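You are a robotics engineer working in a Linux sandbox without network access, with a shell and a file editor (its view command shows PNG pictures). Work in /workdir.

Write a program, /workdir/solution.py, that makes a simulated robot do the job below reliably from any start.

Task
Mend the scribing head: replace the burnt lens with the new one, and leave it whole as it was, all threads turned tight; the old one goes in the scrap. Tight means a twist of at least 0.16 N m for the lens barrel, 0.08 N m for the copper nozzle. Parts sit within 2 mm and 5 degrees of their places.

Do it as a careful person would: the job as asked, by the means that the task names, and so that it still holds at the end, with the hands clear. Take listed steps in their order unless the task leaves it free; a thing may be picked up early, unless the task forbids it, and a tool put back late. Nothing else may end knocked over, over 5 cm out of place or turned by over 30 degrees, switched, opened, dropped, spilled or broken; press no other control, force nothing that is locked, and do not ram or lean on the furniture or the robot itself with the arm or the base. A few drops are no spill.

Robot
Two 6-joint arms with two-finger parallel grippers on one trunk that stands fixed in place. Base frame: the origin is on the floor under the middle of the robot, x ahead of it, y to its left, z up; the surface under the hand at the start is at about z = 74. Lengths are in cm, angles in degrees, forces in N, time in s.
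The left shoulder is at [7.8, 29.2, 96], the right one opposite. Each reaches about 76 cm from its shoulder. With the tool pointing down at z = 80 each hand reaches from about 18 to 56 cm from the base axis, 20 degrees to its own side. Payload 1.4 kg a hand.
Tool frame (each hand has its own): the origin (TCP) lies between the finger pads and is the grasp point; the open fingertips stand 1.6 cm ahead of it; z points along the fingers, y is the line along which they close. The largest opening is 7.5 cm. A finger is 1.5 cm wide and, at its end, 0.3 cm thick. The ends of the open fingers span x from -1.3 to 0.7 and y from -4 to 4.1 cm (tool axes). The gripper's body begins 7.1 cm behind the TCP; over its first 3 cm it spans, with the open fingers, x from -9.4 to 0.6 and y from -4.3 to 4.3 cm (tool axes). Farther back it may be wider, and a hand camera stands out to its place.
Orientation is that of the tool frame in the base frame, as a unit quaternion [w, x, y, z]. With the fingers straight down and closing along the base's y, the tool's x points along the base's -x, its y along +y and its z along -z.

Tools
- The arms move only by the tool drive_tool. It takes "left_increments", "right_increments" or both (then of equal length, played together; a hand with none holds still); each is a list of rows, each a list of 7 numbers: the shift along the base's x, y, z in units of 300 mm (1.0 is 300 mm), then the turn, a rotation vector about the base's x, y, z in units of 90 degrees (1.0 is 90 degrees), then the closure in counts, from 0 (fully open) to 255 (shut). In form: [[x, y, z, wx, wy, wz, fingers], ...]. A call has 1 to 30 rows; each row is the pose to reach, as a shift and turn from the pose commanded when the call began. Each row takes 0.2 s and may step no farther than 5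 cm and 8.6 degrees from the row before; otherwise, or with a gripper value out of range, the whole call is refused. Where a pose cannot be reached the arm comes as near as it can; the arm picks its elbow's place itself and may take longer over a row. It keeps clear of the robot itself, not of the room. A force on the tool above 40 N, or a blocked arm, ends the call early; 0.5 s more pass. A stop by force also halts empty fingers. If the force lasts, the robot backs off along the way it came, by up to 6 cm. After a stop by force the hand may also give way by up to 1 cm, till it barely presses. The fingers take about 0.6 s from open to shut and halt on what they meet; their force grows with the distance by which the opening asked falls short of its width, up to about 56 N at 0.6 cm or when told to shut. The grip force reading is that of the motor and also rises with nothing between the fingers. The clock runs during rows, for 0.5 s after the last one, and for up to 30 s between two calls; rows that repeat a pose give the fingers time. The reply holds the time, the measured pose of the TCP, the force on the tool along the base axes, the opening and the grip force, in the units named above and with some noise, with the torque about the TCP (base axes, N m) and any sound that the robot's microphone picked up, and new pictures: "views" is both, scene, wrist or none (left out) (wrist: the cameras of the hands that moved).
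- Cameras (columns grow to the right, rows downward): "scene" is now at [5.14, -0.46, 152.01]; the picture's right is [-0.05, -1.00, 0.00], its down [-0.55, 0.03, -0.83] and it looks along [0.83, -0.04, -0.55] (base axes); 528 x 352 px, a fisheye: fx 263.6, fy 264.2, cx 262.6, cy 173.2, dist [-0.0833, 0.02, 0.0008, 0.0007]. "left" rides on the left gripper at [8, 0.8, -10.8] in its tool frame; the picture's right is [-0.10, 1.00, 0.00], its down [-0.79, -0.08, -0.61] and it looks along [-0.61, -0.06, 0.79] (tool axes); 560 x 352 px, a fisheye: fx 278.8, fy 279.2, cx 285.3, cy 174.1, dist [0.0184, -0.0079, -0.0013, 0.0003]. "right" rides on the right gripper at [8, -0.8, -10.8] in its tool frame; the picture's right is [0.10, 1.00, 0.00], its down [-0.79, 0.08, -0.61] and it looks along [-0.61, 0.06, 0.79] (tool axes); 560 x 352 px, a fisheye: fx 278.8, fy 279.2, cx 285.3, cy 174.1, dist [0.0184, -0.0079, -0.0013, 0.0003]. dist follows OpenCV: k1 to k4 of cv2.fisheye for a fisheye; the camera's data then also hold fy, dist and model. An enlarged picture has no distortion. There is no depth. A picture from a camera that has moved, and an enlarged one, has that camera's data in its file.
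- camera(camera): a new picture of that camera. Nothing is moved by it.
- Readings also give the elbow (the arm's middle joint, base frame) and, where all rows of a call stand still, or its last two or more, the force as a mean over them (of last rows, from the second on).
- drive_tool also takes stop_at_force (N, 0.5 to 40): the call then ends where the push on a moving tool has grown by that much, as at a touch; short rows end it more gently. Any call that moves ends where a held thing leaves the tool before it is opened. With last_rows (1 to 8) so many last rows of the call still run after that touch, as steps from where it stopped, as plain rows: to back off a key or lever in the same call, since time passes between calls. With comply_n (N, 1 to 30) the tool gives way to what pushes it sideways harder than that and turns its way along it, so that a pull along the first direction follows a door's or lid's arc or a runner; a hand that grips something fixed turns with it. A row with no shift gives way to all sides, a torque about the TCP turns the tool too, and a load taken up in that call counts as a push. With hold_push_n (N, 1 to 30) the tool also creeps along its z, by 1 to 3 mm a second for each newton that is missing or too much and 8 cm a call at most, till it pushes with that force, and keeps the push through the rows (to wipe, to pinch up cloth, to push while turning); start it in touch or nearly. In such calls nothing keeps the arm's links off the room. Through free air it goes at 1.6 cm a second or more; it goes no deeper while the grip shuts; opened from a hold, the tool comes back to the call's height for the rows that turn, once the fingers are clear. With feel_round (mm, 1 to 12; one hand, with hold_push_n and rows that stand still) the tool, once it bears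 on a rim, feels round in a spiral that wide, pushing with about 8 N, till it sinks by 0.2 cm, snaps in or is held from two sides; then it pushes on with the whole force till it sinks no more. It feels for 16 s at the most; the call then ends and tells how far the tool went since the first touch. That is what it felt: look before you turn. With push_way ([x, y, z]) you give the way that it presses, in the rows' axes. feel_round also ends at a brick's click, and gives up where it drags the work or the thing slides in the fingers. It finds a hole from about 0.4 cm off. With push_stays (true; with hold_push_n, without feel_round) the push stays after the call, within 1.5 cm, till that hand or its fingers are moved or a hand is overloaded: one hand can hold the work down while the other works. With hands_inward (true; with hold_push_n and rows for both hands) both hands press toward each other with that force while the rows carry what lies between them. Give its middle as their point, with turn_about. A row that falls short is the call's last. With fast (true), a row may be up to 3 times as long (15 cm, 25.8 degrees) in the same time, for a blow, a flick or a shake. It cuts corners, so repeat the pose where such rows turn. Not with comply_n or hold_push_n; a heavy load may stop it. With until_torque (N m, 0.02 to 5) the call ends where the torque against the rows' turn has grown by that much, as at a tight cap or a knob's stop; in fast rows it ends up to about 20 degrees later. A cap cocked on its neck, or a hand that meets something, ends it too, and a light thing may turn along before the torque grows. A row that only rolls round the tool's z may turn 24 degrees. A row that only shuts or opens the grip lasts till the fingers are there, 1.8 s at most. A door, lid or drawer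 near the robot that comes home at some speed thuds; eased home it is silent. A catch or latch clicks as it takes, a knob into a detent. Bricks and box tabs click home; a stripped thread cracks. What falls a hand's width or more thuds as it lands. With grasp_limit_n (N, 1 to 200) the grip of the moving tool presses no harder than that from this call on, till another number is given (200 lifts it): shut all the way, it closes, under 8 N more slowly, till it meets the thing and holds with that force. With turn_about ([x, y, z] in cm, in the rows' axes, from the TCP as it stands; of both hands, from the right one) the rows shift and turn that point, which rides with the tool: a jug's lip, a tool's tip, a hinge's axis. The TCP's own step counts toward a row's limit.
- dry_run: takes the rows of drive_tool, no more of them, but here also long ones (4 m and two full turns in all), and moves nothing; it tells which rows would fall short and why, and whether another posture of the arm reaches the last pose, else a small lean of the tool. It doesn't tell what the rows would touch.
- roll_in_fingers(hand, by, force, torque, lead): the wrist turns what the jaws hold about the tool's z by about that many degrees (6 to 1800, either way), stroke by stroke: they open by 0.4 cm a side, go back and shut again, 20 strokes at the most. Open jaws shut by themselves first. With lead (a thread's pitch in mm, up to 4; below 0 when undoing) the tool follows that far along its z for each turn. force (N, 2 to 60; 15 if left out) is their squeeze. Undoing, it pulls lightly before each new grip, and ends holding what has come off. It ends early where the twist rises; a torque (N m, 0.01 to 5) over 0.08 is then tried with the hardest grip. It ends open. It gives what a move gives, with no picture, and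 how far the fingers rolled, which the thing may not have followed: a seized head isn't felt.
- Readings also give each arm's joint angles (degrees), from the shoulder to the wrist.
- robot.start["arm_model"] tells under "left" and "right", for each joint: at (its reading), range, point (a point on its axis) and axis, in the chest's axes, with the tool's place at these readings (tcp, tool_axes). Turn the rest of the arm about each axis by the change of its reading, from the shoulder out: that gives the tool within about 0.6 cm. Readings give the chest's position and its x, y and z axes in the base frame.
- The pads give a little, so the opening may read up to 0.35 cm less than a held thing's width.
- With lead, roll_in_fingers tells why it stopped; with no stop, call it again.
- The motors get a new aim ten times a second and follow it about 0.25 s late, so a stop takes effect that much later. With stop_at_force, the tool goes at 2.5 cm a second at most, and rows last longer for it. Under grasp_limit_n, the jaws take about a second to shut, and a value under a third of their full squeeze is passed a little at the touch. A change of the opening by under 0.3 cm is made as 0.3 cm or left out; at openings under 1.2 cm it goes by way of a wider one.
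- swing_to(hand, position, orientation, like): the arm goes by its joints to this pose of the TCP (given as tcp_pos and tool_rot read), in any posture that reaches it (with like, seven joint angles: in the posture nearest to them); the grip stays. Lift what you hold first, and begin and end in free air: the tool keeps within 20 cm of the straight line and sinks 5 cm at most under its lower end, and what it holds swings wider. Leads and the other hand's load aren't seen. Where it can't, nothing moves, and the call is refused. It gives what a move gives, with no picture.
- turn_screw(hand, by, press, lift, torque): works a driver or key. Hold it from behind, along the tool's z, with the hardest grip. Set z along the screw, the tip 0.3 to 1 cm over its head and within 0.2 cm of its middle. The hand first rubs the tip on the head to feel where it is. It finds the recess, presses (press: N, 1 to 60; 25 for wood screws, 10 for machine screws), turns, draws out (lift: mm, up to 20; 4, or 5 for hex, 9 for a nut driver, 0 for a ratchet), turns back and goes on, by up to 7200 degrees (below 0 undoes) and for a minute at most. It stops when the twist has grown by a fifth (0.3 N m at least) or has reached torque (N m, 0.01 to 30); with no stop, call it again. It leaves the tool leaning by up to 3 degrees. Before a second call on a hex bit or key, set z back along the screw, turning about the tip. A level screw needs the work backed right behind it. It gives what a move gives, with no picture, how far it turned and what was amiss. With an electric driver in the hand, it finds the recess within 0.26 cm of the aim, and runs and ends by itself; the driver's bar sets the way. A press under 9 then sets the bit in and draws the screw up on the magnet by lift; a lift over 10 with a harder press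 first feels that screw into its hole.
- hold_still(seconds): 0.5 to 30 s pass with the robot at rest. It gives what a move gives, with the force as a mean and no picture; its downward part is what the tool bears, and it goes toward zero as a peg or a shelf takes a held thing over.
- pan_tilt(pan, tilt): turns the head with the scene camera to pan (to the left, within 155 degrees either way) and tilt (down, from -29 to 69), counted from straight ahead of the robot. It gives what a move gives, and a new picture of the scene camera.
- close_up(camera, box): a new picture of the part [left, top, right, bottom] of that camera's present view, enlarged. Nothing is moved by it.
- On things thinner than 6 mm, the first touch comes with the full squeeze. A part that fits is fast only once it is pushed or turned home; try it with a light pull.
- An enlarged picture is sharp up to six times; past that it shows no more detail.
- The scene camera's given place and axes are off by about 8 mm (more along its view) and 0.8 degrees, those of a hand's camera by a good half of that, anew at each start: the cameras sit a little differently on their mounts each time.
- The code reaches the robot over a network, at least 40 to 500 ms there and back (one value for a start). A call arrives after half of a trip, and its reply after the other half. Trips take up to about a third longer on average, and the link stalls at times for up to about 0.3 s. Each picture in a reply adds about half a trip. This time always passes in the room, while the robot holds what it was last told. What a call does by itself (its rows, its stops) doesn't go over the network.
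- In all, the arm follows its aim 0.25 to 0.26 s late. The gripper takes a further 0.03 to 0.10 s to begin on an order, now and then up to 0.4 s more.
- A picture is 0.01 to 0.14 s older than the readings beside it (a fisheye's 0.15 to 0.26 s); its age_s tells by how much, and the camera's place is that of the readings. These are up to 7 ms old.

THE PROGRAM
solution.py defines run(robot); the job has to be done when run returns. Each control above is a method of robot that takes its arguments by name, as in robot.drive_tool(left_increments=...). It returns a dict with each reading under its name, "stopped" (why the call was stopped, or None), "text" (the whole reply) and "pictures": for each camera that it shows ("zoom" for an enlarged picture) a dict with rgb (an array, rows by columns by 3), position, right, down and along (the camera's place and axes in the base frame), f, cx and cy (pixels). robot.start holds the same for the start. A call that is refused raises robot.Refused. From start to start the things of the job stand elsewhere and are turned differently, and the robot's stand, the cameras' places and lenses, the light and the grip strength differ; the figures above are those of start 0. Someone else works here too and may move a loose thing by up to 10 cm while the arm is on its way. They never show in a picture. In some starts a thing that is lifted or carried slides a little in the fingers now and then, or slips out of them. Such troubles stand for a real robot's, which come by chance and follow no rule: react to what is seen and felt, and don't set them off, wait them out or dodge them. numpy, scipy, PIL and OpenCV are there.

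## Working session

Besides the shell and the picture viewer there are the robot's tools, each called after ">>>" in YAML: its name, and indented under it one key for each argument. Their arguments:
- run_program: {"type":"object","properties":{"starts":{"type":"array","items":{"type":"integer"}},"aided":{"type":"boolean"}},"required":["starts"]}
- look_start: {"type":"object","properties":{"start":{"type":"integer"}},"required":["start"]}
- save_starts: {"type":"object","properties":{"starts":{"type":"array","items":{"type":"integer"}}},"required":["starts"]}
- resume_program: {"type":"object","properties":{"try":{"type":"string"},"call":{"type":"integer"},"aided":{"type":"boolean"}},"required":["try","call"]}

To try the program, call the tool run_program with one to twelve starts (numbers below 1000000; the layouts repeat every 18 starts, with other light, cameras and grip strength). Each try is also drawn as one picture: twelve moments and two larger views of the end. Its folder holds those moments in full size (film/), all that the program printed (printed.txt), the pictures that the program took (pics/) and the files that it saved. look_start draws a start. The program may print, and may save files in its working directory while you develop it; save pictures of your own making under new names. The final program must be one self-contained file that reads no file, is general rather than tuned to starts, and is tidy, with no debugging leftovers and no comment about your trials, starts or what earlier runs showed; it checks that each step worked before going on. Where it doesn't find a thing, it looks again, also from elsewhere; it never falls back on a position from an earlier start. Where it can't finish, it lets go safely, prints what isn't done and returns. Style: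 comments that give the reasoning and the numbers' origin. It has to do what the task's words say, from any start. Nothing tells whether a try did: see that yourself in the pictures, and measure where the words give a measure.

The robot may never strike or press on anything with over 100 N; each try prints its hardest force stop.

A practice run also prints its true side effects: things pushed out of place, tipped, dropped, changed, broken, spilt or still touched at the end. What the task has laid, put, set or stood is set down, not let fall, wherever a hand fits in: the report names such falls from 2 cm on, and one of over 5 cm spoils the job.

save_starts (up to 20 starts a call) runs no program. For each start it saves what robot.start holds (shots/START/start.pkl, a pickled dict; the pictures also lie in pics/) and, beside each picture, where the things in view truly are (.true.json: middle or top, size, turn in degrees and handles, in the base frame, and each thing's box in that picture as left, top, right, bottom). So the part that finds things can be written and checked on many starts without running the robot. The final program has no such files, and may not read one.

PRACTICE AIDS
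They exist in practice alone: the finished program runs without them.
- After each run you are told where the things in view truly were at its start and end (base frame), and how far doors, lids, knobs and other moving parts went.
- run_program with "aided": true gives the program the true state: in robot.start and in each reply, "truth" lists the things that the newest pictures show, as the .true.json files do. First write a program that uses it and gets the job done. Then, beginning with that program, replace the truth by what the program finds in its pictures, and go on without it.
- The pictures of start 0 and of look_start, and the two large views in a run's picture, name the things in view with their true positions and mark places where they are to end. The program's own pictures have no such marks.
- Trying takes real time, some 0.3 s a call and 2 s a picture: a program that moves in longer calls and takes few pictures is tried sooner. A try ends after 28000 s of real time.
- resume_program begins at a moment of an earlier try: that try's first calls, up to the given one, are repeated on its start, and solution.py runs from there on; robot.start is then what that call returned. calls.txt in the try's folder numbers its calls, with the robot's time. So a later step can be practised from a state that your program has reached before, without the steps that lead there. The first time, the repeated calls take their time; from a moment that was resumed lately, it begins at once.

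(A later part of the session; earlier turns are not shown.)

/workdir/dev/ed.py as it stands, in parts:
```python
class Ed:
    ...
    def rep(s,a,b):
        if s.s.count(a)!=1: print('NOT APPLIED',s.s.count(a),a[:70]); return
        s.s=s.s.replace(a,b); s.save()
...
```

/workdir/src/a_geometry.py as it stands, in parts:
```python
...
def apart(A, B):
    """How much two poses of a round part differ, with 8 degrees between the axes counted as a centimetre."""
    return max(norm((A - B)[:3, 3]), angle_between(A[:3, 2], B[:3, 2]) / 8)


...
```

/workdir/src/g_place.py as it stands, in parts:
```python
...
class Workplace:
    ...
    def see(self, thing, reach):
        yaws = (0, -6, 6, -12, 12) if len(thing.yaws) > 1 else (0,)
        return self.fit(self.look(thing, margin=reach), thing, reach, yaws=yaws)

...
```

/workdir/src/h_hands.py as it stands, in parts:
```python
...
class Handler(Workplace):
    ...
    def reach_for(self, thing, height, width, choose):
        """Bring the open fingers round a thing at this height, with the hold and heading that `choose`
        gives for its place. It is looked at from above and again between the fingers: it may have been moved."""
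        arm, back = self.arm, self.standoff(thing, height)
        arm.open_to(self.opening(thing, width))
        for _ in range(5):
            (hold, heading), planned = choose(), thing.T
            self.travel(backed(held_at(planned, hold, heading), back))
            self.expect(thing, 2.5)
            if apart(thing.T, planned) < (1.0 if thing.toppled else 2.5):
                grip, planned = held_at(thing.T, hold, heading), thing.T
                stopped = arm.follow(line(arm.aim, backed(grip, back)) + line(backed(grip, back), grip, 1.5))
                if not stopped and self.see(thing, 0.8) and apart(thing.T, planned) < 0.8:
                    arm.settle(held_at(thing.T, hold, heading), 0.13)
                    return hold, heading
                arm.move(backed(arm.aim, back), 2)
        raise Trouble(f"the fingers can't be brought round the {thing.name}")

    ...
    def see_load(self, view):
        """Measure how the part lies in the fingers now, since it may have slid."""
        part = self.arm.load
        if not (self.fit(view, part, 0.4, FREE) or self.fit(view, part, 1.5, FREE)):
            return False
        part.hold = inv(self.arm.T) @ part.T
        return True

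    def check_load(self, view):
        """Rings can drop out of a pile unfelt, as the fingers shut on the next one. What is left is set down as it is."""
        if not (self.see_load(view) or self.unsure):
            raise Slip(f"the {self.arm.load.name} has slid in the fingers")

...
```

```bash
cd /workdir; cat dev/brief2.sh; dev/brief2.sh 042_start157 330 690 | cut -c1-200 | head -230
```

```text
#!/bin/bash
# usage: brief2.sh RUNDIR FROMCALL TOCALL : the trace without the head's inspection
awk -v a=$2 -v b=${3:-9999} '$1>=a && $1<=b' /workdir/runs/$1/dbg.txt | grep -vE " lag |fit head|check |inspect|scan |  off |TEXT|learn|fingers True" | sed -E 's/head \[[^]]*\] y[-0-9]* t[0-9]*; //; s/ t None//; s/ genuine / g/; s/  +/ /g; s/\[ /[/g; s/ y-?[0-9]+ t/ t/g; s/barrel \[[^]]*\] t0;? ?//; s/lens \[[^]]*\] t0; //' | cut -c1-${4:-170}
 332 route 15 to [18.86 14.29 92. ] hd 1 lean 5 clear 4.2
 343 route 9 to [23.49 7.08 92. ] hd 65 lean 5 clear 4.2
 351 route 9 to [32.01 8.09 92. ] hd 129 lean 5 clear 4.3
 357 route 17 to [23.24 11.88 92. ] hd -6 lean 5 clear 5.8
 364 route 9 to [27.05 4.21 92. ] hd 58 lean 5 clear 5.9
 372 route 8 to [35.62 4.27 92. ] hd 122 lean 5 clear 6.9
 379 route 18 to [25.46 11.89 92. ] hd -16 lean 5 clear 6.5
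 386 route 9 to [28.63 2.93 92. ] hd 56 lean 5 clear 6.4
 392 route 9 to [38.14 3.18 92. ] hd 128 lean 5 clear 6.0
 397 route 20 to [28.55 -38.23 101. ] hd -20 lean 0 clear 5.7
 398 calibrate head t 937.9
 399 route 11 to [31.89 11.56 92. ] hd -45 lean 15 clear 4.6
 401 route 11 to [30.98 2.65 91.97] hd 35 lean 15 clear 5.9
 403 route 21 to [40.99 12.76 91.97] hd -125 lean 15 clear 5.9
 405 route 13 to [31.1 11.17 92. ] hd -37 lean 0 clear 9.8
 407 pick cover window
 408 route 5 to [29.98 12.28 79.94] hd -37 lean 15 clear 1.2
 410 fit cover window 0.00 d [0. 0. 0. 0. 0. 0.] at [30.13 12.16 75.68] gFalse
 410 !! the cover window is not where or as it was
 410 !! the cover window is not where or as it was
 412 route 2 to [31.42 12.09 91.97] hd -45 lean 15 clear 4.7
 414 fit new lens 0.96 d [0.04 0.02 -0.07 0.46 0.32 0. ] at [36.81 7.11 78.68] gTrue
 414 TRUE spacer [24.6, 20.0, 74.9] t0; cover [24.6, 20.0, 76.3] t0; gas [34.3, 9.9, 75.7] t145; burnt [28.1, 15.1, 74.9] t0
 414 find_missing 
 417 route 11 to [33.5 19.46 92. ] hd -117 lean 5 clear 9.8
 421 spot cover window 1 [23.6 20.3 76.4] axis [-0.03 -0.02 1. ] toppled True
 425 route 11 to [23.38 17.05 92. ] hd -37 lean 5 clear 2.5
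 433 route 11 to [23.99 6.68 92. ] hd 43 lean 5 clear 3.4
 442 route 12 to [28.55 38.19 101. ] hd 20 lean 0 clear 4.3
 447 route 18 to [40.4 14.32 92. ] hd -117 lean 5 clear 6.1
 454 route 11 to [30.29 11.92 92. ] hd -37 lean 5 clear 9.5
 460 route 11 to [30.89 1.54 92. ] hd 43 lean 5 clear 6.0
 467 route 17 to [38.14 32.39 92. ] hd -90 lean 5 clear 6.0
 478 spot spacer ring 1 [23.3 20.7 75.3] axis [0. 0.03 -1. ] toppled True
 478 TRUE spacer [24.6, 20.0, 74.9] t0; cover [24.6, 20.0, 76.3] t0; gas [34.3, 9.9, 75.7] t145; burnt [28.1, 15.1, 74.9] t0
 478 pick cover window
 479 route 8 to [23.47 20.19 81.49] hd -45 lean 2 clear 1.7
 481 fit cover window 0.88 d [-0.51 -0.23 0.07 0.93 4.17 0.06] at [23.13 20.06 75.57] gTrue
 483 fit cover window 0.82 d [-0.06 0. 0.01 -0.13 -0.23 -0.08] at [23.07 20.06 75.58] gTrue
 486 squeeze (15, 3.49) True 3.43
 488 set_down cover window t 1155.3
 488 route 13 to [26.82 35.09 78.61] hd 54 lean 0 clear 1.2
 490 fit cover window 0.91 d [-0.03 -0.07 -0.05 0.14 -0.46 -0. ] at [26.73 34.93 76.03] gTrue
 495 fit cover window 0.82 d [0.1 0.02 0.04 -1.38 1.33 -0.13] at [26.87 35.11 74.04] gTrue
 495 TRUE spacer [24.6, 20.0, 74.9] t0; cover [28.7, 35.2, 74.9] t0; gas [34.3, 9.9, 75.7] t145; burnt [28.1, 15.1, 74.9] t0
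 495 pick spacer ring
 496 route 6 to [24.61 22.83 79.17] hd 60 lean 36 clear 1.8
 498 fit spacer ring 0.84 d [-0.68 -0.78 -2.25 -175.32 -0. -5.82] at [22.58 19.84 73.94] gTrue
 498 route 15 to [23.09 18.45 79.71] hd -40 lean 18 clear 1.6
 500 fit spacer ring 0.84 d [0.95 0.44 0.03 4.56 -7.66 -0.53] at [23.54 20.28 73.97] gTrue
 500 route 13 to [24.16 21.32 79.59] hd 51 lean 22 clear 1.8
 502 fit spacer ring 0.89 d [-0.65 -0.16 -0.04 0.64 2.94 0.71] at [22.89 20.12 73.93] gTrue
 504 fit spacer ring 0.64 d [-0.1 0.03 0.11 5.32 0.2 0.84] at [22.79 20.15 74.03] gTrue
 506 squeeze (15, 3.49) True 3.41
 507 set_down spacer ring t 1209.7
 507 route 10 to [24.8 23.05 78.57] hd -20 lean 15 clear 2.7
 509 fit spacer ring 0.76 d [0.3 -0.02 -0. -0.09 -1.74 3.06] at [25.38 22.86 76.12] gFalse
 509 fit spacer ring 0.76 d [0.29 -0.06 0.02 -1.61 -1.42 3. ] at [25.36 22.82 76.14] gFalse
 509 !! the spacer ring has slid in the fingers
 509 set_down spacer ring
 509 route 1 to [24.8 23.05 78.57] hd -20 lean 15 clear 3.5
 511 fit spacer ring 0.81 d [0.32 -0.05 -0.02 -0.3 -2.32 0.21] at [25.38 22.83 76.11] gFalse
 511 fit spacer ring 0.75 d [0.29 -0.05 0.03 -0.57 -1.77 1.67] at [25.36 22.83 76.15] gFalse
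 518 fit spacer ring 0.94 d [0.06 -0.18 0.25 0.84 0.97 -0.08] at [24.84 22.91 74.25] gTrue
 518 TRUE spacer [26.5, 22.9, 74.9] t0; cover [28.7, 35.2, 74.9] t0; gas [34.3, 9.9, 75.7] t145; burnt [28.1, 15.1, 74.9] t0
 520 route 7 to [31.6 12.2 91.91] hd -45 lean 15 clear 4.8
 522 fit new lens 0.93 d [0.06 -0.01 -0.1 0.54 0.23 -0. ] at [36.68 6.92 78.68] gTrue
 522 TRUE spacer [26.5, 22.9, 74.9] t0; cover [28.7, 35.2, 74.9] t0; gas [34.3, 9.9, 75.7] t145; burnt [28.1, 15.1, 74.9] t0
 522 route 10 to [28.55 38.19 101. ] hd 20 lean 0 clear 4.5
 523 calibrate head t 1242.7
 524 route 14 to [31.98 1.38 91.96] hd 50 lean 15 clear 4.6
 526 route 8 to [39.85 -0.18 91.97] hd 114 lean 15 clear 5.9
 528 route 17 to [29.96 8.09 91.97] hd -14 lean 15 clear 6.0
 530 route 10 to [32.58 1.26 92. ] hd 50 lean 0 clear 5.8
 532 pick gas ring
 533 route 12 to [32.73 10.38 80.55] hd 135 lean 10 clear 1.7
 535 fit gas ring 0.93 d [-0.15 -0. 0.03 1.22 -5.34 3.07] at [32.77 9.97 76.76] gTrue
 537 fit gas ring 0.75 d [0.07 -0.16 -0.06 0.33 0.17 0.13] at [32.85 9.82 76.7 ] gTrue
 540 squeeze (15, 3.49) True 3.34
 541 set_down gas ring t 1277.7
 541 route 29 to [42.79 -5.83 78.2 ] hd 25 lean 23 clear 0.2
 543 fit gas ring 0.85 d [-0.01 -0.06 0.15 -0.19 0.46 -0. ] at [43.06 -5.77 77.93] gTrue
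 549 fit gas ring 0.92 d [-0.01 -0. -0.06 -0.49 0.81 0.03] at [43.09 -5.59 75.74] gTrue
 549 TRUE spacer [26.5, 22.9, 74.9] t0; cover [28.7, 35.2, 74.9] t0; gas [44.7, -5.1, 74.9] t180; burnt [28.1, 15.1, 74.9] t0
 551 route 5 to [32.38 0.89 91.97] hd 50 lean 15 clear 3.9
 553 fit new lens 0.95 d [0.05 0.06 -0.11 -0.27 0.17 0. ] at [37.09 6.45 78.74] gTrue
 553 TRUE spacer [26.5, 22.9, 74.9] t0; cover [28.7, 35.2, 74.9] t0; gas [44.7, -5.1, 74.9] t180; burnt [28.1, 15.1, 74.9] t0
 553 pick gas ring
 554 route 6 to [41.62 -6.29 79.23] hd 25 lean 22 clear 0.8
 556 fit gas ring 0.98 d [0.09 -0.09 -0.12 -0.14 0.52 0.03] at [43.18 -5.68 75.62] gTrue
 558 fit gas ring 0.74 d [-0. -0.06 -0.01 0.25 -0.53 0.04] at [43.17 -5.74 75.61] gTrue
 561 squeeze (15, 3.49) True 3.34
 562 set_down gas ring t 1321.9
 562 route 3 to [42.59 -9.57 78.05] hd 5 lean 23 clear 1.5
 564 fit gas ring 0.80 d [0.02 0.09 0.08 0.14 0.19 -0. ] at [42.84 -9.48 77.73] gTrue
 570 fit gas ring 0.91 d [-0.12 0.18 -0.1 0.05 0.81 0.06] at [42.9 -9.41 75.7 ] gTrue
 570 TRUE spacer [26.5, 22.9, 74.9] t0; cover [28.7, 35.2, 74.9] t0; gas [44.5, -8.9, 74.9] t180; burnt [28.1, 15.1, 74.9] t0
 572 route 7 to [32.38 0.83 92.01] hd 50 lean 15 clear 4.4
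 574 fit new lens 0.96 d [0.03 0.02 -0.07 -0.49 0.15 0. ] at [37.04 6.42 78.8 ] gTrue
 574 TRUE spacer [26.5, 22.9, 74.9] t0; cover [28.7, 35.2, 74.9] t0; gas [44.5, -8.9, 74.9] t180; burnt [28.1, 15.1, 74.9] t0
 574 pick gas ring
 575 route 17 to [42.89 -8.28 79.35] hd 93 lean 15 clear 0.9
 577 fit gas ring 0.76 d [0.12 -0.18 -0.16 1.8 -0.12 -0.1 ] at [43.03 -9.59 75.55] gTrue
 579 fit gas ring 0.40 d [-0.07 0.08 -0.2 2.61 0.77 -0.06] at [42.96 -9.51 75.35] gTrue
 580 route 1 to [43.01 -8.57 79.23] hd 93 lean 13 clear 0.9
 582 fit gas ring 0.61 d [-0.08 0.19 -0.05 2.3 0.89 -0.07] at [42.94 -9.39 75.5 ] gTrue
 584 fit gas ring 0.36 d [0.01 -0.07 -0.18 -1.16 0.12 0.04] at [42.96 -9.46 75.32] gTrue
 585 route 1 to [42.98 -8.53 79.22] hd 93 lean 11 clear 0.9
 587 fit gas ring 0.54 d [-0.04 0.06 -0.14 1.69 0.34 -0.08] at [42.91 -9.34 75.36] gTrue
 587 !! the gas ring is not where or as it was
 589 route 9 to [32.34 0.83 92.03] hd 50 lean 15 clear 4.3
 591 fit new lens 1.00 d [0.03 0.04 -0.07 -0.41 0.06 0. ] at [37.02 6.47 78.82] gTrue
 591 TRUE spacer [26.5, 22.9, 74.9] t0; cover [28.7, 35.2, 74.9] t0; gas [44.5, -8.9, 74.9] t180; burnt [28.1, 15.1, 74.9] t0
 591 find_missing 
 592 route 14 to [37.76 -2.46 92. ] hd -50 lean 5 clear 5.9
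 595 spot gas ring 1 [43.4 -9.6 74.8] axis [-0.01 0.01 -1. ] toppled True
 595 TRUE spacer [26.5, 22.9, 74.9] t0; cover [28.7, 35.2, 74.9] t0; gas [44.5, -8.9, 74.9] t180; burnt [28.1, 15.1, 74.9] t0
 595 pick gas ring
 596 route 21 to [40.89 -11.51 78.18] hd 37 lean 45 clear 1.9
 598 fit gas ring 0.92 d [-0.57 0.02 -0.21 -0.83 0.64 0.03] at [42.8 -9.6 75.46] gTrue
 600 fit gas ring 0.75 d [-0.04 0.21 0.03 -0.05 -0.04 -0. ] at [42.76 -9.39 75.5 ] gTrue
 602 squeeze (15, 3.49) True 3.34
 603 set_down gas ring t 1416.5
 603 route 25 to [23.4 8.2 78.01] hd 146 lean 35 clear 0.5
 605 fit gas ring 1.00 d [0.03 -0.09 0.01 0.13 -0.2 0.04] at [22.89 8.42 77.75] gTrue
 610 fit gas ring 0.93 d [0.41 -0.21 0.14 -0.3 -0.5 0.18] at [23.39 8.24 75.94] gTrue
 610 TRUE spacer [26.5, 22.9, 74.9] t0; cover [28.7, 35.2, 74.9] t0; gas [24.4, 8.6, 75.1] t173; burnt [28.1, 15.1, 74.9] t0
 612 route 15 to [32.3 0.84 92.03] hd 50 lean 15 clear 3.4
 614 fit new lens 0.96 d [0.03 0.03 -0.07 -0.47 0.19 0. ] at [37.11 6.34 78.77] gTrue
 614 TRUE spacer [26.5, 22.9, 74.9] t0; cover [28.7, 35.2, 74.9] t0; gas [24.4, 8.6, 75.1] t173; burnt [28.1, 15.1, 74.9] t0
 614 pick gas ring
 615 route 11 to [24.49 8.13 79.6 ] hd -6 lean 14 clear 2.4
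 617 fit gas ring 0.71 d [-0.1 0.22 -0.25 1.55 -1.99 -0.01] at [23.29 8.46 75.69] gTrue
 619 fit gas ring 0.40 d [-0.08 0.08 -0.05 -0.13 -0.83 -0.05] at [23.21 8.54 75.64] gFalse
 620 route 6 to [24.08 9.01 79.39] hd 34 lean 12 clear 2.3
 622 fit gas ring 0.54 d [-0.04 0.09 0.08 1.66 -0.11 0.06] at [23.26 8.54 75.77] gTrue
 622 !! the gas ring is not where or as it was
 624 route 6 to [32.4 0.75 92.01] hd 49 lean 15 clear 2.5
 626 fit new lens 0.95 d [0.02 0.02 -0.05 -0.43 0.21 0. ] at [37.02 6.48 78.84] gTrue
 626 TRUE spacer [26.5, 22.9, 74.9] t0; cover [28.7, 35.2, 74.9] t0; gas [24.4, 8.6, 75.1] t173; burnt [28.1, 15.1, 74.9] t0
 626 find_missing 
 628 spot gas ring 1 [23.5 8.4 75. ] axis [-0. -0.02 -1. ] toppled True
 628 TRUE spacer [26.5, 22.9, 74.9] t0; cover [28.7, 35.2, 74.9] t0; gas [24.4, 8.6, 75.1] t173; burnt [28.1, 15.1, 74.9] t0
 628 pick gas ring
 629 route 11 to [24.68 8.32 79.57] hd -7 lean 15 clear 2.4
 631 fit gas ring 0.79 d [-0.34 0.06 -0.18 1.36 -1.94 0.03] at [23.21 8.43 75.73] gTrue
 633 fit gas ring 0.41 d [-0.03 0.1 -0.05 0.5 -1.18 0. ] at [23.18 8.53 75.68] gFalse
 634 route 1 to [24.22 8.3 79.42] hd -6 lean 13 clear 2.4
 636 fit gas ring 0.64 d [0.23 -0. -0.09 1.18 -2.41 0.02] at [23.43 8.43 75.64] gTrue
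 638 fit gas ring 0.26 d [-0.15 0.12 -0.06 0.34 -1.39 -0.03] at [23.28 8.54 75.58] gTrue
 639 route 6 to [24.11 8.97 79.36] hd 34 lean 11 clear 2.1
 641 fit gas ring 0.51 d [-0.2 0.13 0.1 1.84 0.46 0.13] at [23.23 8.56 75.74] gTrue
 641 !! the gas ring is not where or as it was
 643 route 6 to [32.33 0.87 92.03] hd 50 lean 15 clear 3.3
 645 fit new lens 0.96 d [0.02 0.01 -0.05 -0.61 0.03 0. ] at [37.03 6.42 78.9 ] gTrue
 645 TRUE spacer [26.5, 22.9, 74.9] t0; cover [28.7, 35.2, 74.9] t0; gas [24.4, 8.6, 75.1] t173; burnt [28.1, 15.1, 74.9] t0
 645 find_missing 
 647 spot gas ring 1 [23.5 8.3 75. ] axis [-0.01 -0.02 -1. ] toppled True
 647 TRUE spacer [26.5, 22.9, 74.9] t0; cover [28.7, 35.2, 74.9] t0; gas [24.4, 8.6, 75.1] t173; burnt [28.1, 15.1, 74.9] t0
 647 pick gas ring
 648 route 11 to [24.7 8.33 79.56] hd -7 lean 15 clear 2.4
 650 fit gas ring 0.79 d [-0.22 0.05 -0.2 1.58 -1.55 0.06] at [23.33 8.42 75.72] gTrue
 652 fit gas ring 0.42 d [-0.15 0.12 -0.06 0.49 -2.31 -0.01] at [23.18 8.53 75.65] gFalse
 653 route 1 to [24.39 8.28 79.39] hd -6 lean 14 clear 2.3
 655 fit gas ring 0.66 d [0.07 -0.01 -0.03 0.64 -1.73 -0.02] at [23.4 8.41 75.69] gTrue
 657 fit gas ring 0.34 d [-0.19 0.16 -0.06 -0.02 -0.93 -0.02] at [23.22 8.57 75.64] gTrue
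 658 route 6 to [24.16 8.98 79.4 ] hd 34 lean 12 clear 2.3
 660 fit gas ring 0.54 d [-0.21 0.11 0.05 1.93 0.29 0.09] at [23.2 8.52 75.74] gTrue
 660 !! the gas ring is not where or as it was
 662 route 6 to [32.34 0.81 92.09] hd 50 lean 15 clear 2.5
 664 fit new lens 0.98 d [0.01 0.01 -0.03 -0.41 0.26 0. ] at [36.99 6.47 78.85] gTrue
 664 TRUE spacer [26.5, 22.9, 74.9] t0; cover [28.7, 35.2, 74.9] t0; gas [24.4, 8.6, 75.1] t173; burnt [28.1, 15.1, 74.9] t0
 664 find_missing 
 666 spot gas ring 1 [23.5 8.4 75. ] axis [0. -0.02 -1. ] toppled True
 666 TRUE spacer [26.5, 22.9, 74.9] t0; cover [28.7, 35.2, 74.9] t0; gas [24.4, 8.6, 75.1] t173; burnt [28.1, 15.1, 74.9] t0
 666 pick gas ring
 667 route 11 to [24.65 8.32 79.58] hd -7 lean 15 clear 2.4
 669 fit gas ring 0.77 d [-0.26 0.07 -0.19 1.43 -1.67 0.02] at [23.26 8.45 75.74] gTrue
 671 fit gas ring 0.36 d [-0.08 0.1 -0.08 -0.24 -2.44 -0.02] at [23.19 8.54 75.66] gFalse
 672 route 1 to [24.29 8.3 79.42] hd -6 lean 13 clear 2.3
 674 fit gas ring 0.66 d [0.13 -0.01 -0.01 0.76 -2.55 -0.01] at [23.39 8.43 75.72] gTrue
 676 fit gas ring 0.29 d [-0.19 0.11 -0.08 0.12 -1.87 -0.05] at [23.21 8.54 75.64] gTrue
 677 route 6 to [24.07 8.99 79.45] hd 34 lean 11 clear 2.0
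 679 fit gas ring 0.00 d [0. 0. 0. 0. 0. 0.] at [23.39 8.43 75.72] gTrue
 679 !! the gas ring is not where or as it was
 679 leave 
 681 route 17 to [28.55 -38.23 101. ] hd -20 lean 0 clear 4.3
 682 TRUE spacer [26.5, 22.9, 74.9] t0; cover [28.7, 35.2, 74.9] t0; gas [24.4, 8.6, 75.1] t173; burnt [28.1, 15.1, 74.9] t0
```

```bash
cd /workdir; cat dev/fits.py; cat dev/m12.py; cat dev/mock.py
```

```text
# usage: fits.py run start idx|name... : draws the fitted outlines
import sys; sys.path.insert(0,'/workdir/dev')
from tools import *
d=glob.glob(f'/workdir/runs/{int(sys.argv[1]):03d}_start{sys.argv[2]}')[0]
L=pickle.load(open(d+'/log.pkl','rb')); F=pickle.load(open(d+'/fits.pkl','rb'))
want=[int(a) for a in sys.argv[3:]]; ims=[]
for i in want:
    pic=list(L[i][2]['pictures'].values())[0]; im=None
    for f in F:
        if f[0]==i:
            v=View(pic); v.T=f[3]; im=draw(v,f[4],f[7] if im is None else (),im)
    if im is None: im=draw(View(pic))
    im=cv2.resize(im,(int(500*im.shape[1]/im.shape[0]),500),interpolation=cv2.INTER_AREA)
    cv2.putText(im,f'{i} '+' '.join(f'{f[1][:5]} {f[2]:.2f}' for f in F if f[0]==i),(4,16),0,0.5,(255,255,0),1); ims.append(im)
rows=[np.hstack(ims[i:i+3]) for i in range(0,len(ims),3)]; w=max(r.shape[1] for r in rows)
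cv2.imwrite('/workdir/pics/m.png',np.vstack([np.pad(r,((0,0),(0,w-r.shape[1]),(0,0))) for r in rows])[...,::-1])
# planning test: a ring that has fallen near the head, in a given attitude
from mock import *
import copy as _c, io, contextlib
mode=sys.argv[1]; N=int(sys.argv[2]); res=[]
for lay in map(int,sys.argv[3:]):
    j0=setup(lay)
    for i in range(4): j0.step()
    j0.head.rings=[]; j0.withdraw(); rng=np.random.default_rng(lay)
    for n in range(N):
        j=_c.deepcopy(j0); j.robot.job=j
        while True:
            r=rng.uniform(4.5,8) if mode.endswith('near') else rng.uniform(7,16); xy=j.head.T[:2,3]+r*rot(UP*rng.uniform(0,360))[:2,0]
            part=Pile([ABOVE_LENS[0]]); part.toppled=True
            part.T=standing(xy,rng.uniform(0,360))@(pose(UP*RING_H,rot([180,0,0])) if mode.startswith('inv') else np.eye(4) if mode.startswith('up') else pose(UP*RING_R,rot([0,90,0]))@spin(0,-0.9))
            pts=np.vstack(part.solids(part.T)); d=min(t.distance(pts).min() for t in j.things)
            if d>0 and (d<0.7 or not mode.endswith('near')) and j.tray.distance(pts.mean(0))>1 and norm(xy-j.tray.T[:2,3])>8 and j.bench.leaflet_gap(pts).min()>1 and xy[0]>21 and (j.bench.at(j.bench.room,xy[None])[0]>1 or r<9): break
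        j.fallen=True; j.things.append(part); t0=time.time(); log=[]; start=part.T
        for k in range(6):
            try: j.tidy(); log.append(f'{j.arm.side[0]}{tilt_of(part.T):.0f}')
            except Trouble as e:
                log.append('!'+str(e)[-22:])
                try:
                    if j.arm.load: j.set_down(part,j.arm); log.append(f'{tilt_of(part.T):.0f}')
                    j.withdraw(); j.face(j.head)
                except Trouble as e: log.append('!!'+str(e)[-22:]); break
            if not part.toppled or (len(log)>1 and log[-1]==log[-2] and 'reach' in log[-1]): break
        res.append(not part.toppled)
        print(lay,n,'ok ' if res[-1] else 'BAD',(start[:2,3]-j.head.T[:2,3]).round(),f'{time.time()-t0:.0f}s',log,flush=True)
print(mode,sum(res),len(res))
from tools import *
import time, os
CACHE='/workdir/dev/bench.pkl'
class MockRobot:
    class Refused(Exception): pass
    def __init__(s,start): s.start=start; s.rows=0; s.calls=0
def mock_send(arm,rows,**o):
    arm.robot.rows+=len(rows); arm.robot.calls+=1
    stopped=None
    arm.read=arm.command=rows[-1]; arm.angles=arm.solve([rows[-1]])[0][0]
    arm.opening=arm.load.width if arm.load else OPEN*(1-arm.closure/255); arm.moment=np.array([0,0,1.0]); arm.force=np.array([0,0,9.0]); return stopped
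def mock_squeeze(arm,force,width): arm.closure=int(255*(1-width/OPEN)); arm.opening=width; return True
Arm.send=mock_send; Arm.squeeze=mock_squeeze; Arm.find_fingers=lambda s:True; Arm.learn=lambda s,v,f,st:f.T
Arm.glance=lambda s:None
import tools
tools.refine=lambda v,o,T,*a,**k:Fit(T,1.0)
Head.guess=lambda s,v,T,*a:T
class NoView:
    def covered(s,x): return s
    def coloured(s,x): return 0
    def values(s,*x): return np.zeros(1)
class MJob(Job):
    def look(s,*t,**k):
        s.robot.looks=getattr(s.robot,'looks',0)+1
        if s.arm.load: s.arm.load.T=s.arm.T@s.arm.load.hold
        return NoView()
    def fit(s,view,thing,*a,**k): return True
    def scene_views(s): return iter([])
    def scan(s,views,things,near=None):
        for t in things: t.T=s.true[t.name]; s.things.append(t)
        return True
    def check_head(s,v): return True
    def came_along(s,o,part): s.look(); return False
    def off_seat(s,part): s.look(); return np.zeros(3)
    def travel(s,goal):
        a=s.arm; t0=time.time(); p=s.planner(a.opening,load=a.load); r=p.route(goal,2.0 if a.load else 3.0)
        s.trace.append(f"{(a.load.name[:3] if a.load else '')}({goal[0,3]:.0f},{goal[1,3]:.0f},{goal[2,3]:.0f} h{wrap(heading_of(goal)-a.bearing(goal[:3,3])):.0f} l{np.degrees(np.arcsin(goal[2,0])):.0f} n{len(r)}"+(f" {time.time()-t0:.1f}s" if time.time()-t0>1 else '')+")")
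        a.follow(r)
def setup(lay,move=None):
    L=survey_log(lay); t=all_truth(L); r=MockRobot(L[0][2])
    r.pan_tilt=lambda **k:[x for n,_,x in L if n=='pan_tilt'][0]
    j=MJob(r); r.job=j; j.trace=[]
    j.true={k:standing(t[n]['centre'],t[n]['yaw']) for k,n in (('head','scribing head'),('new lens','lens'),('scrap tray','scrap tray'))}
    return j
if __name__=='__main__':
    import traceback
    for lay in map(int,sys.argv[2:]):
        j=setup(lay); t0=time.time()
        try: j.work(); res='ok'
        except Trouble as e: res='TROUBLE '+str(e)+' '+' < '.join(f.name for f in traceback.extract_tb(e.__traceback__)[::-1])
        print(lay,j.arm.side,res,f'{time.time()-t0:.0f}s rows {j.robot.rows} calls {j.robot.calls} looks {j.robot.looks}',' '.join(j.trace) if sys.argv[1]=='v' or res!='ok' else '',flush=True)
```

```bash
cd /workdir; cat src/f_plan.py; cat dev/trace.py
```

```text
# ---------------------------------------------------------------- keeping clear

SHELF = np.array([17.3, 45.0, 86.3])    # the robot's own shelf as dry_run shows it: front, half width, top
HEADINGS = np.arange(-104, 105, 8)      # from the bearing of a place; the wrist rolls 118 degrees either way


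def hand_cloud(opening, load=None):
    """Balls (x, y, z, radius) that fill the hand, the camera's line of sight and the load, in the tool frame."""
    points = np.vstack([(2 * solid[:, None] + solid).reshape(-1, 3) / 3 for solid in finger_solids(opening)])
    points = points[np.unique(np.round(points / 1.5), axis=0, return_index=True)[1]]
    if load:
        points = np.vstack([points, *load.solids(load.hold)])
    camera = [(8.9, 0, -12, 2.2), (4.5, 0, -13, 2), (6, 0, -8, 0.5), (4, 0, -5, 0.5)]
    return np.vstack([np.c_[points, np.zeros(len(points))], camera, [(-4.3, 0, z, 4.5) for z in (-13, -18, -23)]])


class Planner:
    """Finds poses and ways for one hand that are within reach and clear of these things."""

    def __init__(self, arm, bench, things, opening, load=None):
        self.arm, self.bench, self.things, self.cloud = arm, bench, things, hand_cloud(opening, load)

    def clearance(self, poses):
        poses = np.array(poses)
        points = (self.cloud[:, :3] @ poses[:, :3, :3].transpose(0, 2, 1) + poses[:, None, :3, 3]).reshape(-1, 3)
        # The leaflet counts as 1.5 cm nearer, since only the scene camera has placed it. The post is the arm's own root.
        gaps = [self.bench.leaflet_gap(points) - 1.5, box_gap(points, SHELF), post_gap(points - self.arm.shoulder, 7, -30, 30),
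                *(thing.distance(points) for thing in self.things)]
        gaps = np.min(gaps, axis=0).reshape(len(poses), -1) - self.cloud[:, 3]
        # The hand has to come close to the bench: half a centimetre above it is ample, and the very fingertips may touch it.
        heights = points[:, 2].reshape(len(poses), -1) - self.cloud[:, 3] - BENCH + 1.0 * (self.cloud[:, 2] > 1)
        return np.minimum(gaps, 4 * heights).min(1)

    def room(self, poses):
        """Degrees left to the joints' ends. The wrist's motors stand out by 7.5 cm, and a centimetre
        between them and the leaflet counts as 3 degrees."""
        angles, room = self.arm.solve(poses)
        wrist = self.arm.chain(angles)[1][:, 3:5].reshape(-1, 3)
        return np.minimum(room, 3 * (self.bench.leaflet_gap(wrist).reshape(-1, 2).min(1) - 7.5))

    def costs(self, place, hold, back=0.0, rise=0.0):
        """For each heading, how awkward it is to have this hold on a part at `place`, to back off from
        there and to lift it. Returns the headings and their costs, infinite where it can't be done."""
        headings = self.arm.bearing(place[:3, 3]) + HEADINGS
        grips = held_at(place, hold, headings)
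        # A part on its side can be taken from two opposite headings only, and nothing from below.
        skew = np.abs(wrap(heading_of(grips) - headings))
        costs = np.where((skew < 15) & (grips[:, 2, 2] < -0.4), np.abs(HEADINGS) / 150 + skew / 10, np.inf)
        for measure, least, ample, weight in ((self.clearance, 0.4, 2, 2), (self.room, 3, 15, 1 / 8)):
            left = np.isfinite(costs)
            if left.any():
                value = measure([*grips[left], *backed(grips[left], back), *lifted(grips[left], rise)]).reshape(3, -1).min(0)
                costs[left] += np.where(value > least, weight * np.maximum(0, ample - value), np.inf)
        return headings, costs

    def best(self, *arguments):
        headings, costs = self.costs(*arguments)
        return costs.min(), headings[costs.argmin()]

    def swing(self, A, B, step):
        """A straight way on which the hand turns about the vertical in the sense that its wrist allows."""
        def heading(T):
            bearing = self.arm.bearing(T[:3, 3])
            return bearing + wrap(heading_of(T) - bearing)

        turn = heading(B) - heading(A)
        rest = gap(pose(B[:3, 3], rot(-UP * turn) @ B[:3, :3]), A)
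        count = int(np.ceil(max(1, norm(rest[:3]) / step, (abs(turn) + norm(rest[3:])) / 8)))
        return [nudge(nudge(A, rest * share), np.r_[0, 0, 0, UP * turn * share]) for share in np.arange(1, count + 1) / count]

    def route(self, goal, step):
        """Poses from where the hand is to the goal: straight, or else the shortest of many ways by two corners."""
        start = self.arm.aim
        need = min(1.5, *self.clearance([start, goal])) - 0.15

        def passable(poses):
            return self.clearance(poses).min() > need and self.room(poses).min() > 0.5

        straight = self.swing(start, goal, step)
        if passable(straight):
            return straight
        asides = [np.zeros(3)] + [radius * rot(UP * angle)[:, 0] for radius in (5, 11) for angle in range(0, 360, 45)]
        ways = []
        for rise in (0, 2.5, 5, 8, 11, 15):
            corners = []
            for end in (start, goal):
                level = min(start[2, 3], goal[2, 3]) + rise
                options = [pose(aside) @ lifted(end, max(0, level - end[2, 3])) for aside in asides]
                legs = [nudge(end, gap(corner, end) * share) for corner in options for share in (0.25, 0.5, 0.75, 1)]
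                good = (self.clearance(legs) > need) & (self.room(legs) > 0.5)
                corners.append([corner for corner, free in zip(options, good.reshape(-1, 4).all(1)) if free])
            for A, B in itertools.product(*corners):
                places = np.array([start, A, B, goal])[:, :3, 3]
                ways.append((np.linalg.norm(np.diff(places, axis=0), axis=1).sum(), A, B))
        for _, A, B in sorted(ways, key=lambda way: way[0]):
            if passable(self.swing(A, B, 3)):
                # The hand trails its command by a row or so: a pause at the corners keeps it from cutting them.
                return [*line(start, A, step), A, *self.swing(A, B, step), B, *line(B, goal, step)]
        raise Trouble("no clear way for the hand")


# ---- development tracing
import functools, traceback, sys
DBG=open('dbg.txt','w',buffering=1); DEPTH=[0]; SPY=[None]
def say(*a): print(f'{len(LOG)-1:4d}'+' '*(1+DEPTH[0]),*a,file=DBG)
def _nm(a): return ' '.join(x.name for x in a if hasattr(x,'name'))
def _wrap(cls,name,after=None,quiet=False):
    f=getattr(cls,name)
    def g(self,*a,**k):
        if not quiet: say(name,_nm(a),'t',SPY[0].last.get('clock')); DEPTH[0]+=1
        try: r=f(self,*a,**k)
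        except Trouble as e:
            if not quiet: say('!!',e)
            raise
        finally:
            if not quiet: DEPTH[0]-=1
        if after: after(self,r,*a,**k)
        return r
    setattr(cls,name,g)
def _truth(job,*a,**k):
    say('  TRUE','; '.join(f"{n.split()[-1] if 'barrel' in n or 'head' in n else n.split()[0]} {t['centre']} y{t['yaw']:.0f} t{t['tilt']}" for n,t in SPY[0].truth.items() if 'centre' in t and any(w in n for w in('head','lens','ring','window')) and 'coaster' not in n))
_refine=refine; LASTFIT=[None]
def refine(*a,**k):
    LASTFIT[0]=_refine(*a,**k); return LASTFIT[0]
_best_fit=best_fit; LASTBEST=[None]
def best_fit(*a,**k):
    LASTBEST[0]=_best_fit(*a,**k); return LASTBEST[0]
_fit=Workplace.fit; FITS=[]
def fit(self,view,thing,reach,*a,**k):
    T0=thing.T; r=_fit(self,view,thing,reach,*a,**k); f=LASTFIT[0]
    if thing.toppled and thing is not self.arm.load and reach>2: f=LASTBEST[0]
    v=self.shaded(view,thing)
    say('fit',thing.name,f'{f.share:.2f}','d',gap(f.T,T0),'at',f.T[:3,3],*(('genuine',thing.genuine(v,f.T)) if isinstance(thing,Pile) else ()))
    FITS.append((len(LOG)-1,thing.name,f.share,v.T,thing.visible(v,f.T),f.T,T0,v.covers,(list(thing.rings),bool(getattr(thing,'barrel',0))),getattr(thing,'rim',0)))
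    return r
Workplace.fit=fit
def _sent(arm,r,rows,**k):
    if r or 'short' in arm.reply['text'] or 'sound' in arm.reply['text'] or 'heard' in arm.reply['text']: say('TEXT',[l for l in arm.reply['text'].split('\n') if l and not l.startswith(('left_','right_','chest','head pan','clock','left joints','right joints'))])
_wrap(Arm,'send',_sent,True)
def _followed(arm,r,poses,**k):
    if norm(gap(arm.read,arm.command)[:3])>0.3 or abs(arm.force[2])>3.5 or abs(arm.moment[2])>0.12 or k.get('rest',1)>1 or r: say('lag',gap(arm.read,arm.command),'F',arm.force,'M',arm.moment[2],'hd',round(heading_of(arm.T),1),'z',arm.T[2,3].round(2))
_wrap(Arm,'follow',_followed,True)
_wrap(Arm,'squeeze',lambda arm,r,*a:say('squeeze',a,r,arm.opening),True)
_wrap(Arm,'find_fingers',lambda arm,r:say('fingers',r,arm.mount_error),True)
_wrap(Arm,'learn',lambda arm,r,v,f,s:say('learn',f'{f.share:.2f}',s,'pred',gap(r,f.T),'at',r[:3,3],'trust',arm.trust),True)
_wrap(Planner,'route',lambda p,r,goal,step:say('route',len(r),'to',goal[:3,3],'hd',round(heading_of(goal)),'lean',round(angle_between(goal[:3,2],-UP)),'clear',p.clearance(r).min().round(1)),True)
_wrap(Wrench,'release',lambda w,r,h:say('release: undone',round(w.thread.undone),'dragged',round(w.head.dragged),'k',w.stiffness),True)
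_wrap(Wrench,'twist',lambda w,r:say('twist',r,'undone',round(w.thread.undone)),True)
_wrap(Job,'came_along',lambda j,r,o,p:say('along',r),True)
_wrap(Job,'off_seat',lambda j,r,p:say('off',r),True)
_wrap(Job,'check_head',lambda j,r,v:say('check',r,[x[:3] for x in j.head.rings],bool(j.head.barrel),'askew',j.head.askew),True)
_wrap(Workplace,'spot',lambda j,r,v,t,n:r and say('spot',t.name,len(t.rings),t.centre.round(1),'axis',t.T[:3,2].round(2),'toppled',t.toppled),True)
_wrap(Workplace,'scan',lambda j,r,v,things,*a:say('scan',r,[(t.name,len(t.rings),t.T[:3,3].round(1).tolist()) for t in things if t in j.things]),True)
for _n in 'survey calibrate seek pick set_down put_on unscrew tighten inspect find_missing leave make_room draw_clear'.split():
    if hasattr(Job,_n): _wrap(Job,_n,None if _n in('seek','calibrate','pick') else _truth)
def traced(robot,main,**k):
    robot=SPY[0]=Spy(robot,**k)
    try: main(robot)
    except Exception: 
        print('FAILED',traceback.format_exc().strip().split('\n')[-1][-150:]); say(' < '.join(f'{f.name}:{f.lineno}' for f in traceback.extract_tb(sys.exc_info()[2])[::-1] if f.name!='g'),sys.exc_info()[1])
    finally: save(); pickle.dump(FITS,open('fits.pkl','wb'))
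```

```bash
cd /workdir; python3 dev/fits.py 42 157 577 579 605 610 617 619 2>&1 | tail -3
```

```text
(no output)
```

View /workdir/pics/m.png

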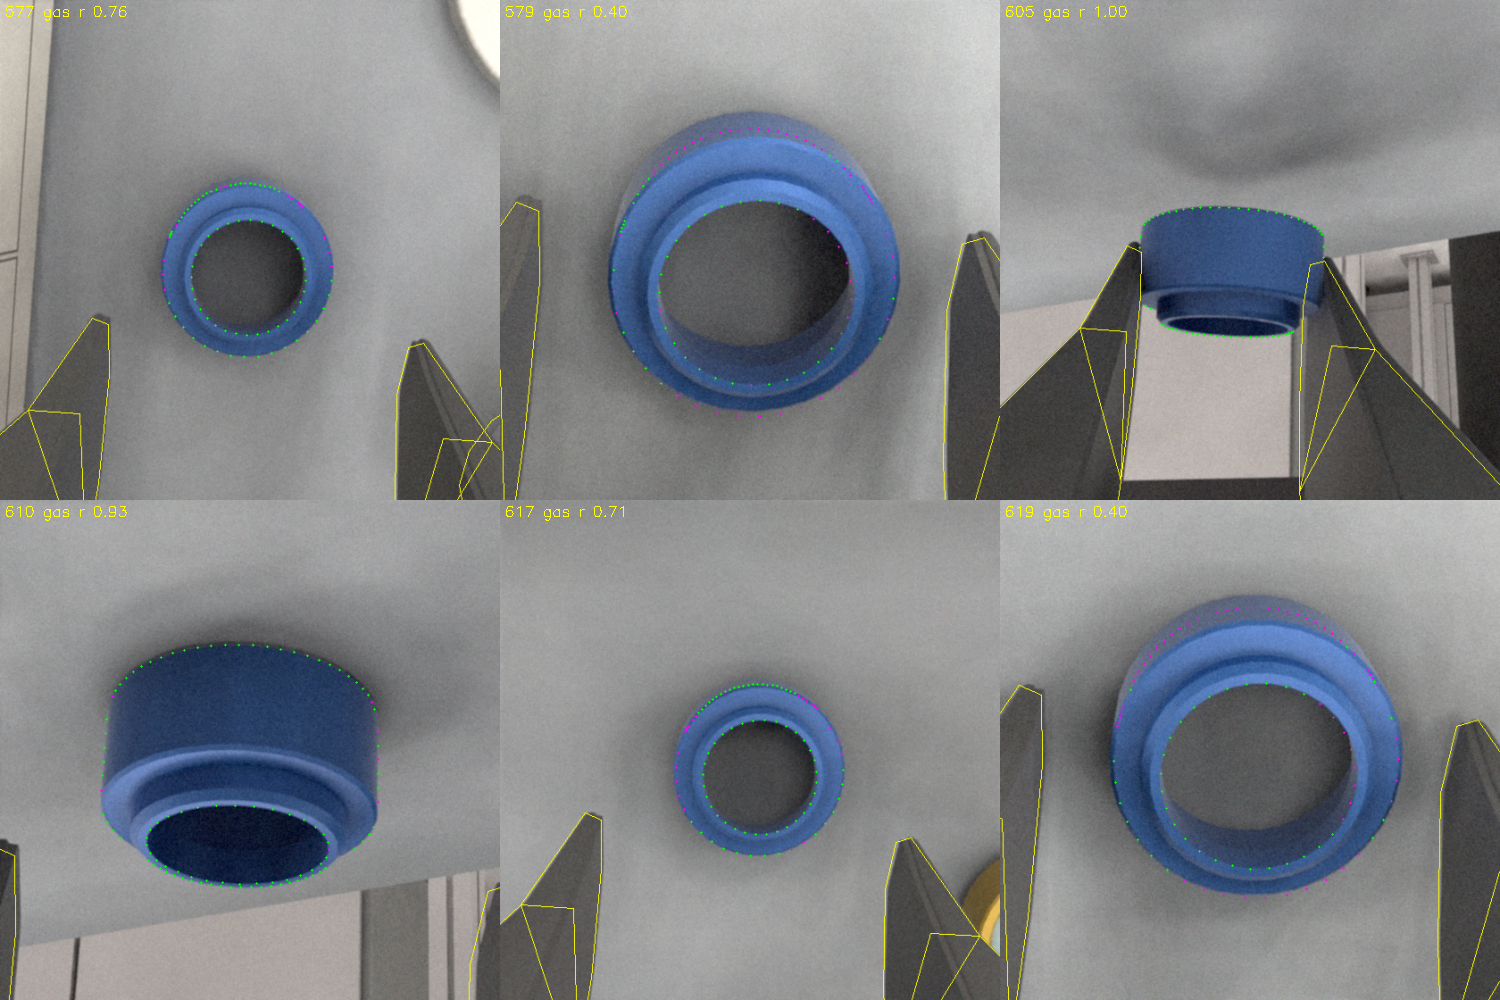

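```bash
cd /workdir; python3 - <<'E'
import sys; sys.path.insert(0,'/workdir/dev')
from ed import Ed
e=Ed('h_hands.py')
e.rep('''                if not stopped and self.see(thing, 0.8) and apart(thing.T, planned) < 0.8:
''','''                # Seen along its axis, a fallen ring's wall mirrors the bench: then the look from above has to do.
                if not stopped and (self.see(thing, 0.8) or thing.toppled) and apart(thing.T, planned) < 0.8:
''')
e.rep('''        if not (self.see_load(view) or self.unsure):
''','''        if not (self.see_load(view) or self.unsure or self.arm.load.toppled):
''')
E
cat dev/ed.py; cat src/a_geometry.py; cat dev/r5.py dev/r1.py dev/mk.sh
```

```text
class Ed:
    def __init__(s,name): s.f='/workdir/src/'+name; s.s=open(s.f).read()
    def rep(s,a,b):
        if s.s.count(a)!=1: print('NOT APPLIED',s.s.count(a),a[:70]); return
        s.s=s.s.replace(a,b); s.save()
    def between(s,a,b,new):
        i=s.s.index(a); j=s.s.index(b,i) if b else len(s.s); s.s=s.s[:i]+new+s.s[j:]; s.save()
    def save(s): open(s.f,'w').write(s.s)
"""Mend the scribing head: replace its burnt lens with the new one.

The head stands nozzle up. In its collar sits the lens, on that a spacer ring, a cover window and a gas
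ring, and over them all is screwed the barrel, which carries the nozzle. The robot unscrews the barrel
and stands it on the bench, lifts out the pile of rings, puts in the new lens and the three rings, screws
the barrel on, twists both threads tight, and sets the burnt lens down in the scrap tray.

The arms' readings are off by more than the parts' play. So every part is measured by fitting its outline
to a hand camera's picture, and is steered by what that shows of it and of its seat. Each step is chosen
from where the parts were last seen, which also covers parts that have been moved or have slipped.
"""

import contextlib
import copy
import itertools

import cv2
import numpy as np
from scipy import ndimage
from scipy.spatial.transform import Rotation

UP = np.array([0.0, 0.0, 1.0])
BENCH = 74.0                # height of the bench top, from the task


class Trouble(Exception):
    """A step that could not be done, with the reason in words."""


class Slip(Trouble):
    """A part has left the fingers, and may have come to lie in any way."""


# ---------------------------------------------------------------- geometry
# Lengths are in cm and angles in degrees; a pose is a 4 x 4 matrix.

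def unit(v):
    v = np.asarray(v, float)
    return v / np.maximum(np.linalg.norm(v, axis=-1, keepdims=True), 1e-12)


def norm(v):
    return float(np.linalg.norm(v))


def rot(v):
    return Rotation.from_rotvec(np.array(v, float), degrees=True).as_matrix()


def rotvec(R):
    return Rotation.from_matrix(R).as_rotvec(degrees=True)


def pose(p=(0, 0, 0), R=np.eye(3)):
    T = np.zeros((*np.shape(R)[:-2], 4, 4))
    T[..., :3, :3], T[..., :3, 3], T[..., 3, 3] = R, p, 1
    return T


def inv(T):
    return pose(-T[:3, :3].T @ T[:3, 3], T[:3, :3].T)


def apply(T, P):
    return np.asarray(P, float) @ T[:3, :3].T + T[:3, 3]


def nudge(T, d):
    """T shifted by d[:3] and turned about its own origin by the rotation vector d[3:]."""
    return pose(T[:3, 3] + d[:3], rot(d[3:]) @ T[:3, :3])


def gap(A, B):
    """The nudge that takes B to A."""
    return np.r_[A[:3, 3] - B[:3, 3], rotvec(A[:3, :3] @ B[:3, :3].T)]


def lifted(T, height):
    return pose(UP * height) @ T


def spin(angle, z=0.0):
    """A turn about a part's own axis, and a step along it."""
    return pose(UP * z, rot(np.multiply.outer(angle, UP)))


def standing(xy, yaw=0.0, z=BENCH):
    return pose([xy[0], xy[1], z], rot(UP * yaw))


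def yaw_of(T):
    return float(np.degrees(np.arctan2(T[1, 0], T[0, 0])))


def angle_between(a, b):
    return float(np.degrees(np.arccos(np.clip(unit(a) @ unit(b), -1, 1))))


def tilt_of(T):
    return angle_between(T[:3, 2], UP)


def apart(A, B):
    """How much two poses of a round part differ, with 8 degrees between the axes counted as a centimetre."""
    return max(norm((A - B)[:3, 3]), angle_between(A[:3, 2], B[:3, 2]) / 8)


def wrap(angle, period=360.0):
    return (angle + period / 2) % period - period / 2


def tool_pose(point, heading, lean=0.0):
    """Fingers down at `point`, the camera looking along `heading`, the tips swung forward by `lean`."""
    return pose(point, rot(UP * heading) @ rot([0, 180 - lean, 0]))


def heading_of(T):
    return np.degrees(np.arctan2(-T[..., 0, 1], T[..., 1, 1]))


def holding(height, lean, back=0.0):
    """A hold, that is an upright part's pose in the tool frame: the pads, 1 cm ahead of the TCP, lie
    `height` above its underside and `back` short of its axis."""
    return inv(backed(tool_pose([-back, 0, height], 0, lean), 1.0))


def held_at(place, hold, heading):
    """The tool's pose that has a part at `place`, turned about the part's axis to come nearest to this heading."""
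    wanted, closing = (spin(heading)[..., :3, 1] @ place[:3, :3]).T, hold[1, :3]       # the tool's y, in the part's frame
    return place @ spin(np.degrees(np.arctan2(wanted[1], wanted[0]) - np.arctan2(closing[1], closing[0]))) @ inv(hold)


def backed(T, distance):
    return T @ pose([0, 0, -distance])


def line(A, B, step=1.0, turn=8.0):
    """Poses on the straight way from A to B, without A."""
    d = gap(B, A)
    n = int(max(1, np.ceil(norm(d[:3]) / step), np.ceil(norm(d[3:]) / turn)))
    return [nudge(A, d * i / n) for i in range(1, n + 1)]


# drops parts on purpose, to practise recovery
def run(robot):
    rng=np.random.default_rng(int(abs(robot.start['left_joint angles'][0]*1000+robot.start['left_contact_force'][0]*10))+SEED)
    done=set(); first=FIRST[rng.integers(len(FIRST))]; order=[]
    _travel=Workplace.travel
    def travel(self,goal):
        arm=self.arm; key=arm.load and (arm.load.name,len(self.head.rings),NEW in self.head.rings)
        if key and key not in order: order.append(key)
        if not key or key in done or order.index(key)<first or len(done)>=MAXDROP: return _travel(self,goal)
        done.add(key); spy=SPY[0]; real=spy._r
        class R:
            def __getattr__(s,n): return getattr(real,n)
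            def drive_tool(s,**k):
                spy._r=real; nm=arm.side+'_increments'; rows=[list(r) for r in k[nm]]; n=int(rng.integers(0,len(rows)-1))
                rows=(rows+rows[-1:]*6)[:n+3]; w=int(255*(1-(arm.load.width+0.45)/OPEN))
                for r in rows[n:]: r[6]=w
                rows+=[rows[-1][:6]+[w]]*2+[rows[-1][:6]+[255]]*4
                k[nm]=rows[:30]; r=real.drive_tool(**k); r['stopped']='the held thing left the tool'
                print('DROP',len(LOG),key[0],'row',n,'of',len(k[nm]),'from',(arm.command[2,3]+30*rows[n][2]-arm.T[2,3]+(arm.T@arm.load.hold)[2,3]-BENCH).round(1))
                return r
        spy._r=R(); before=arm.load
        try: return _travel(self,goal)
        except Trouble:
            spy.truth.clear(); spy.close_up(camera='scene',box=[150,60,380,220]); arm.glance()
            print('   ','; '.join(f"{n[:8]} z{t['centre'][2]} t{t['tilt']}" for n,t in spy.truth.items() if 'centre' in t and any(w in n for w in('lens','ring','window')) and 'coaster' not in n)); raise
    Workplace.travel=travel
    _step=Job.step; nowhere=[0]
    def step(self):
        if STOP and done and not self.unsure and not self.arm.load and not self.missing() and not self.strewn(): raise RuntimeError('all tidied')
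        try: _step(self)
        except Trouble as e:
            nowhere[0]+='nowhere' in str(e) or 'out of reach' in str(e)
            if nowhere[0]>=2: raise RuntimeError(str(e))
            raise
    Job.step=step
    traced(robot,lambda robot:Job(robot).work())
def run(robot):
    traced(robot,lambda robot:Job(robot).work())
#!/bin/bash
# usage: mk.sh experiment.py
cd /workdir; cat src/[a-y]_*.py dev/dbg.py "$@" > solution.py; python3 -c "import ast;ast.parse(open('/workdir/solution.py').read())"
```

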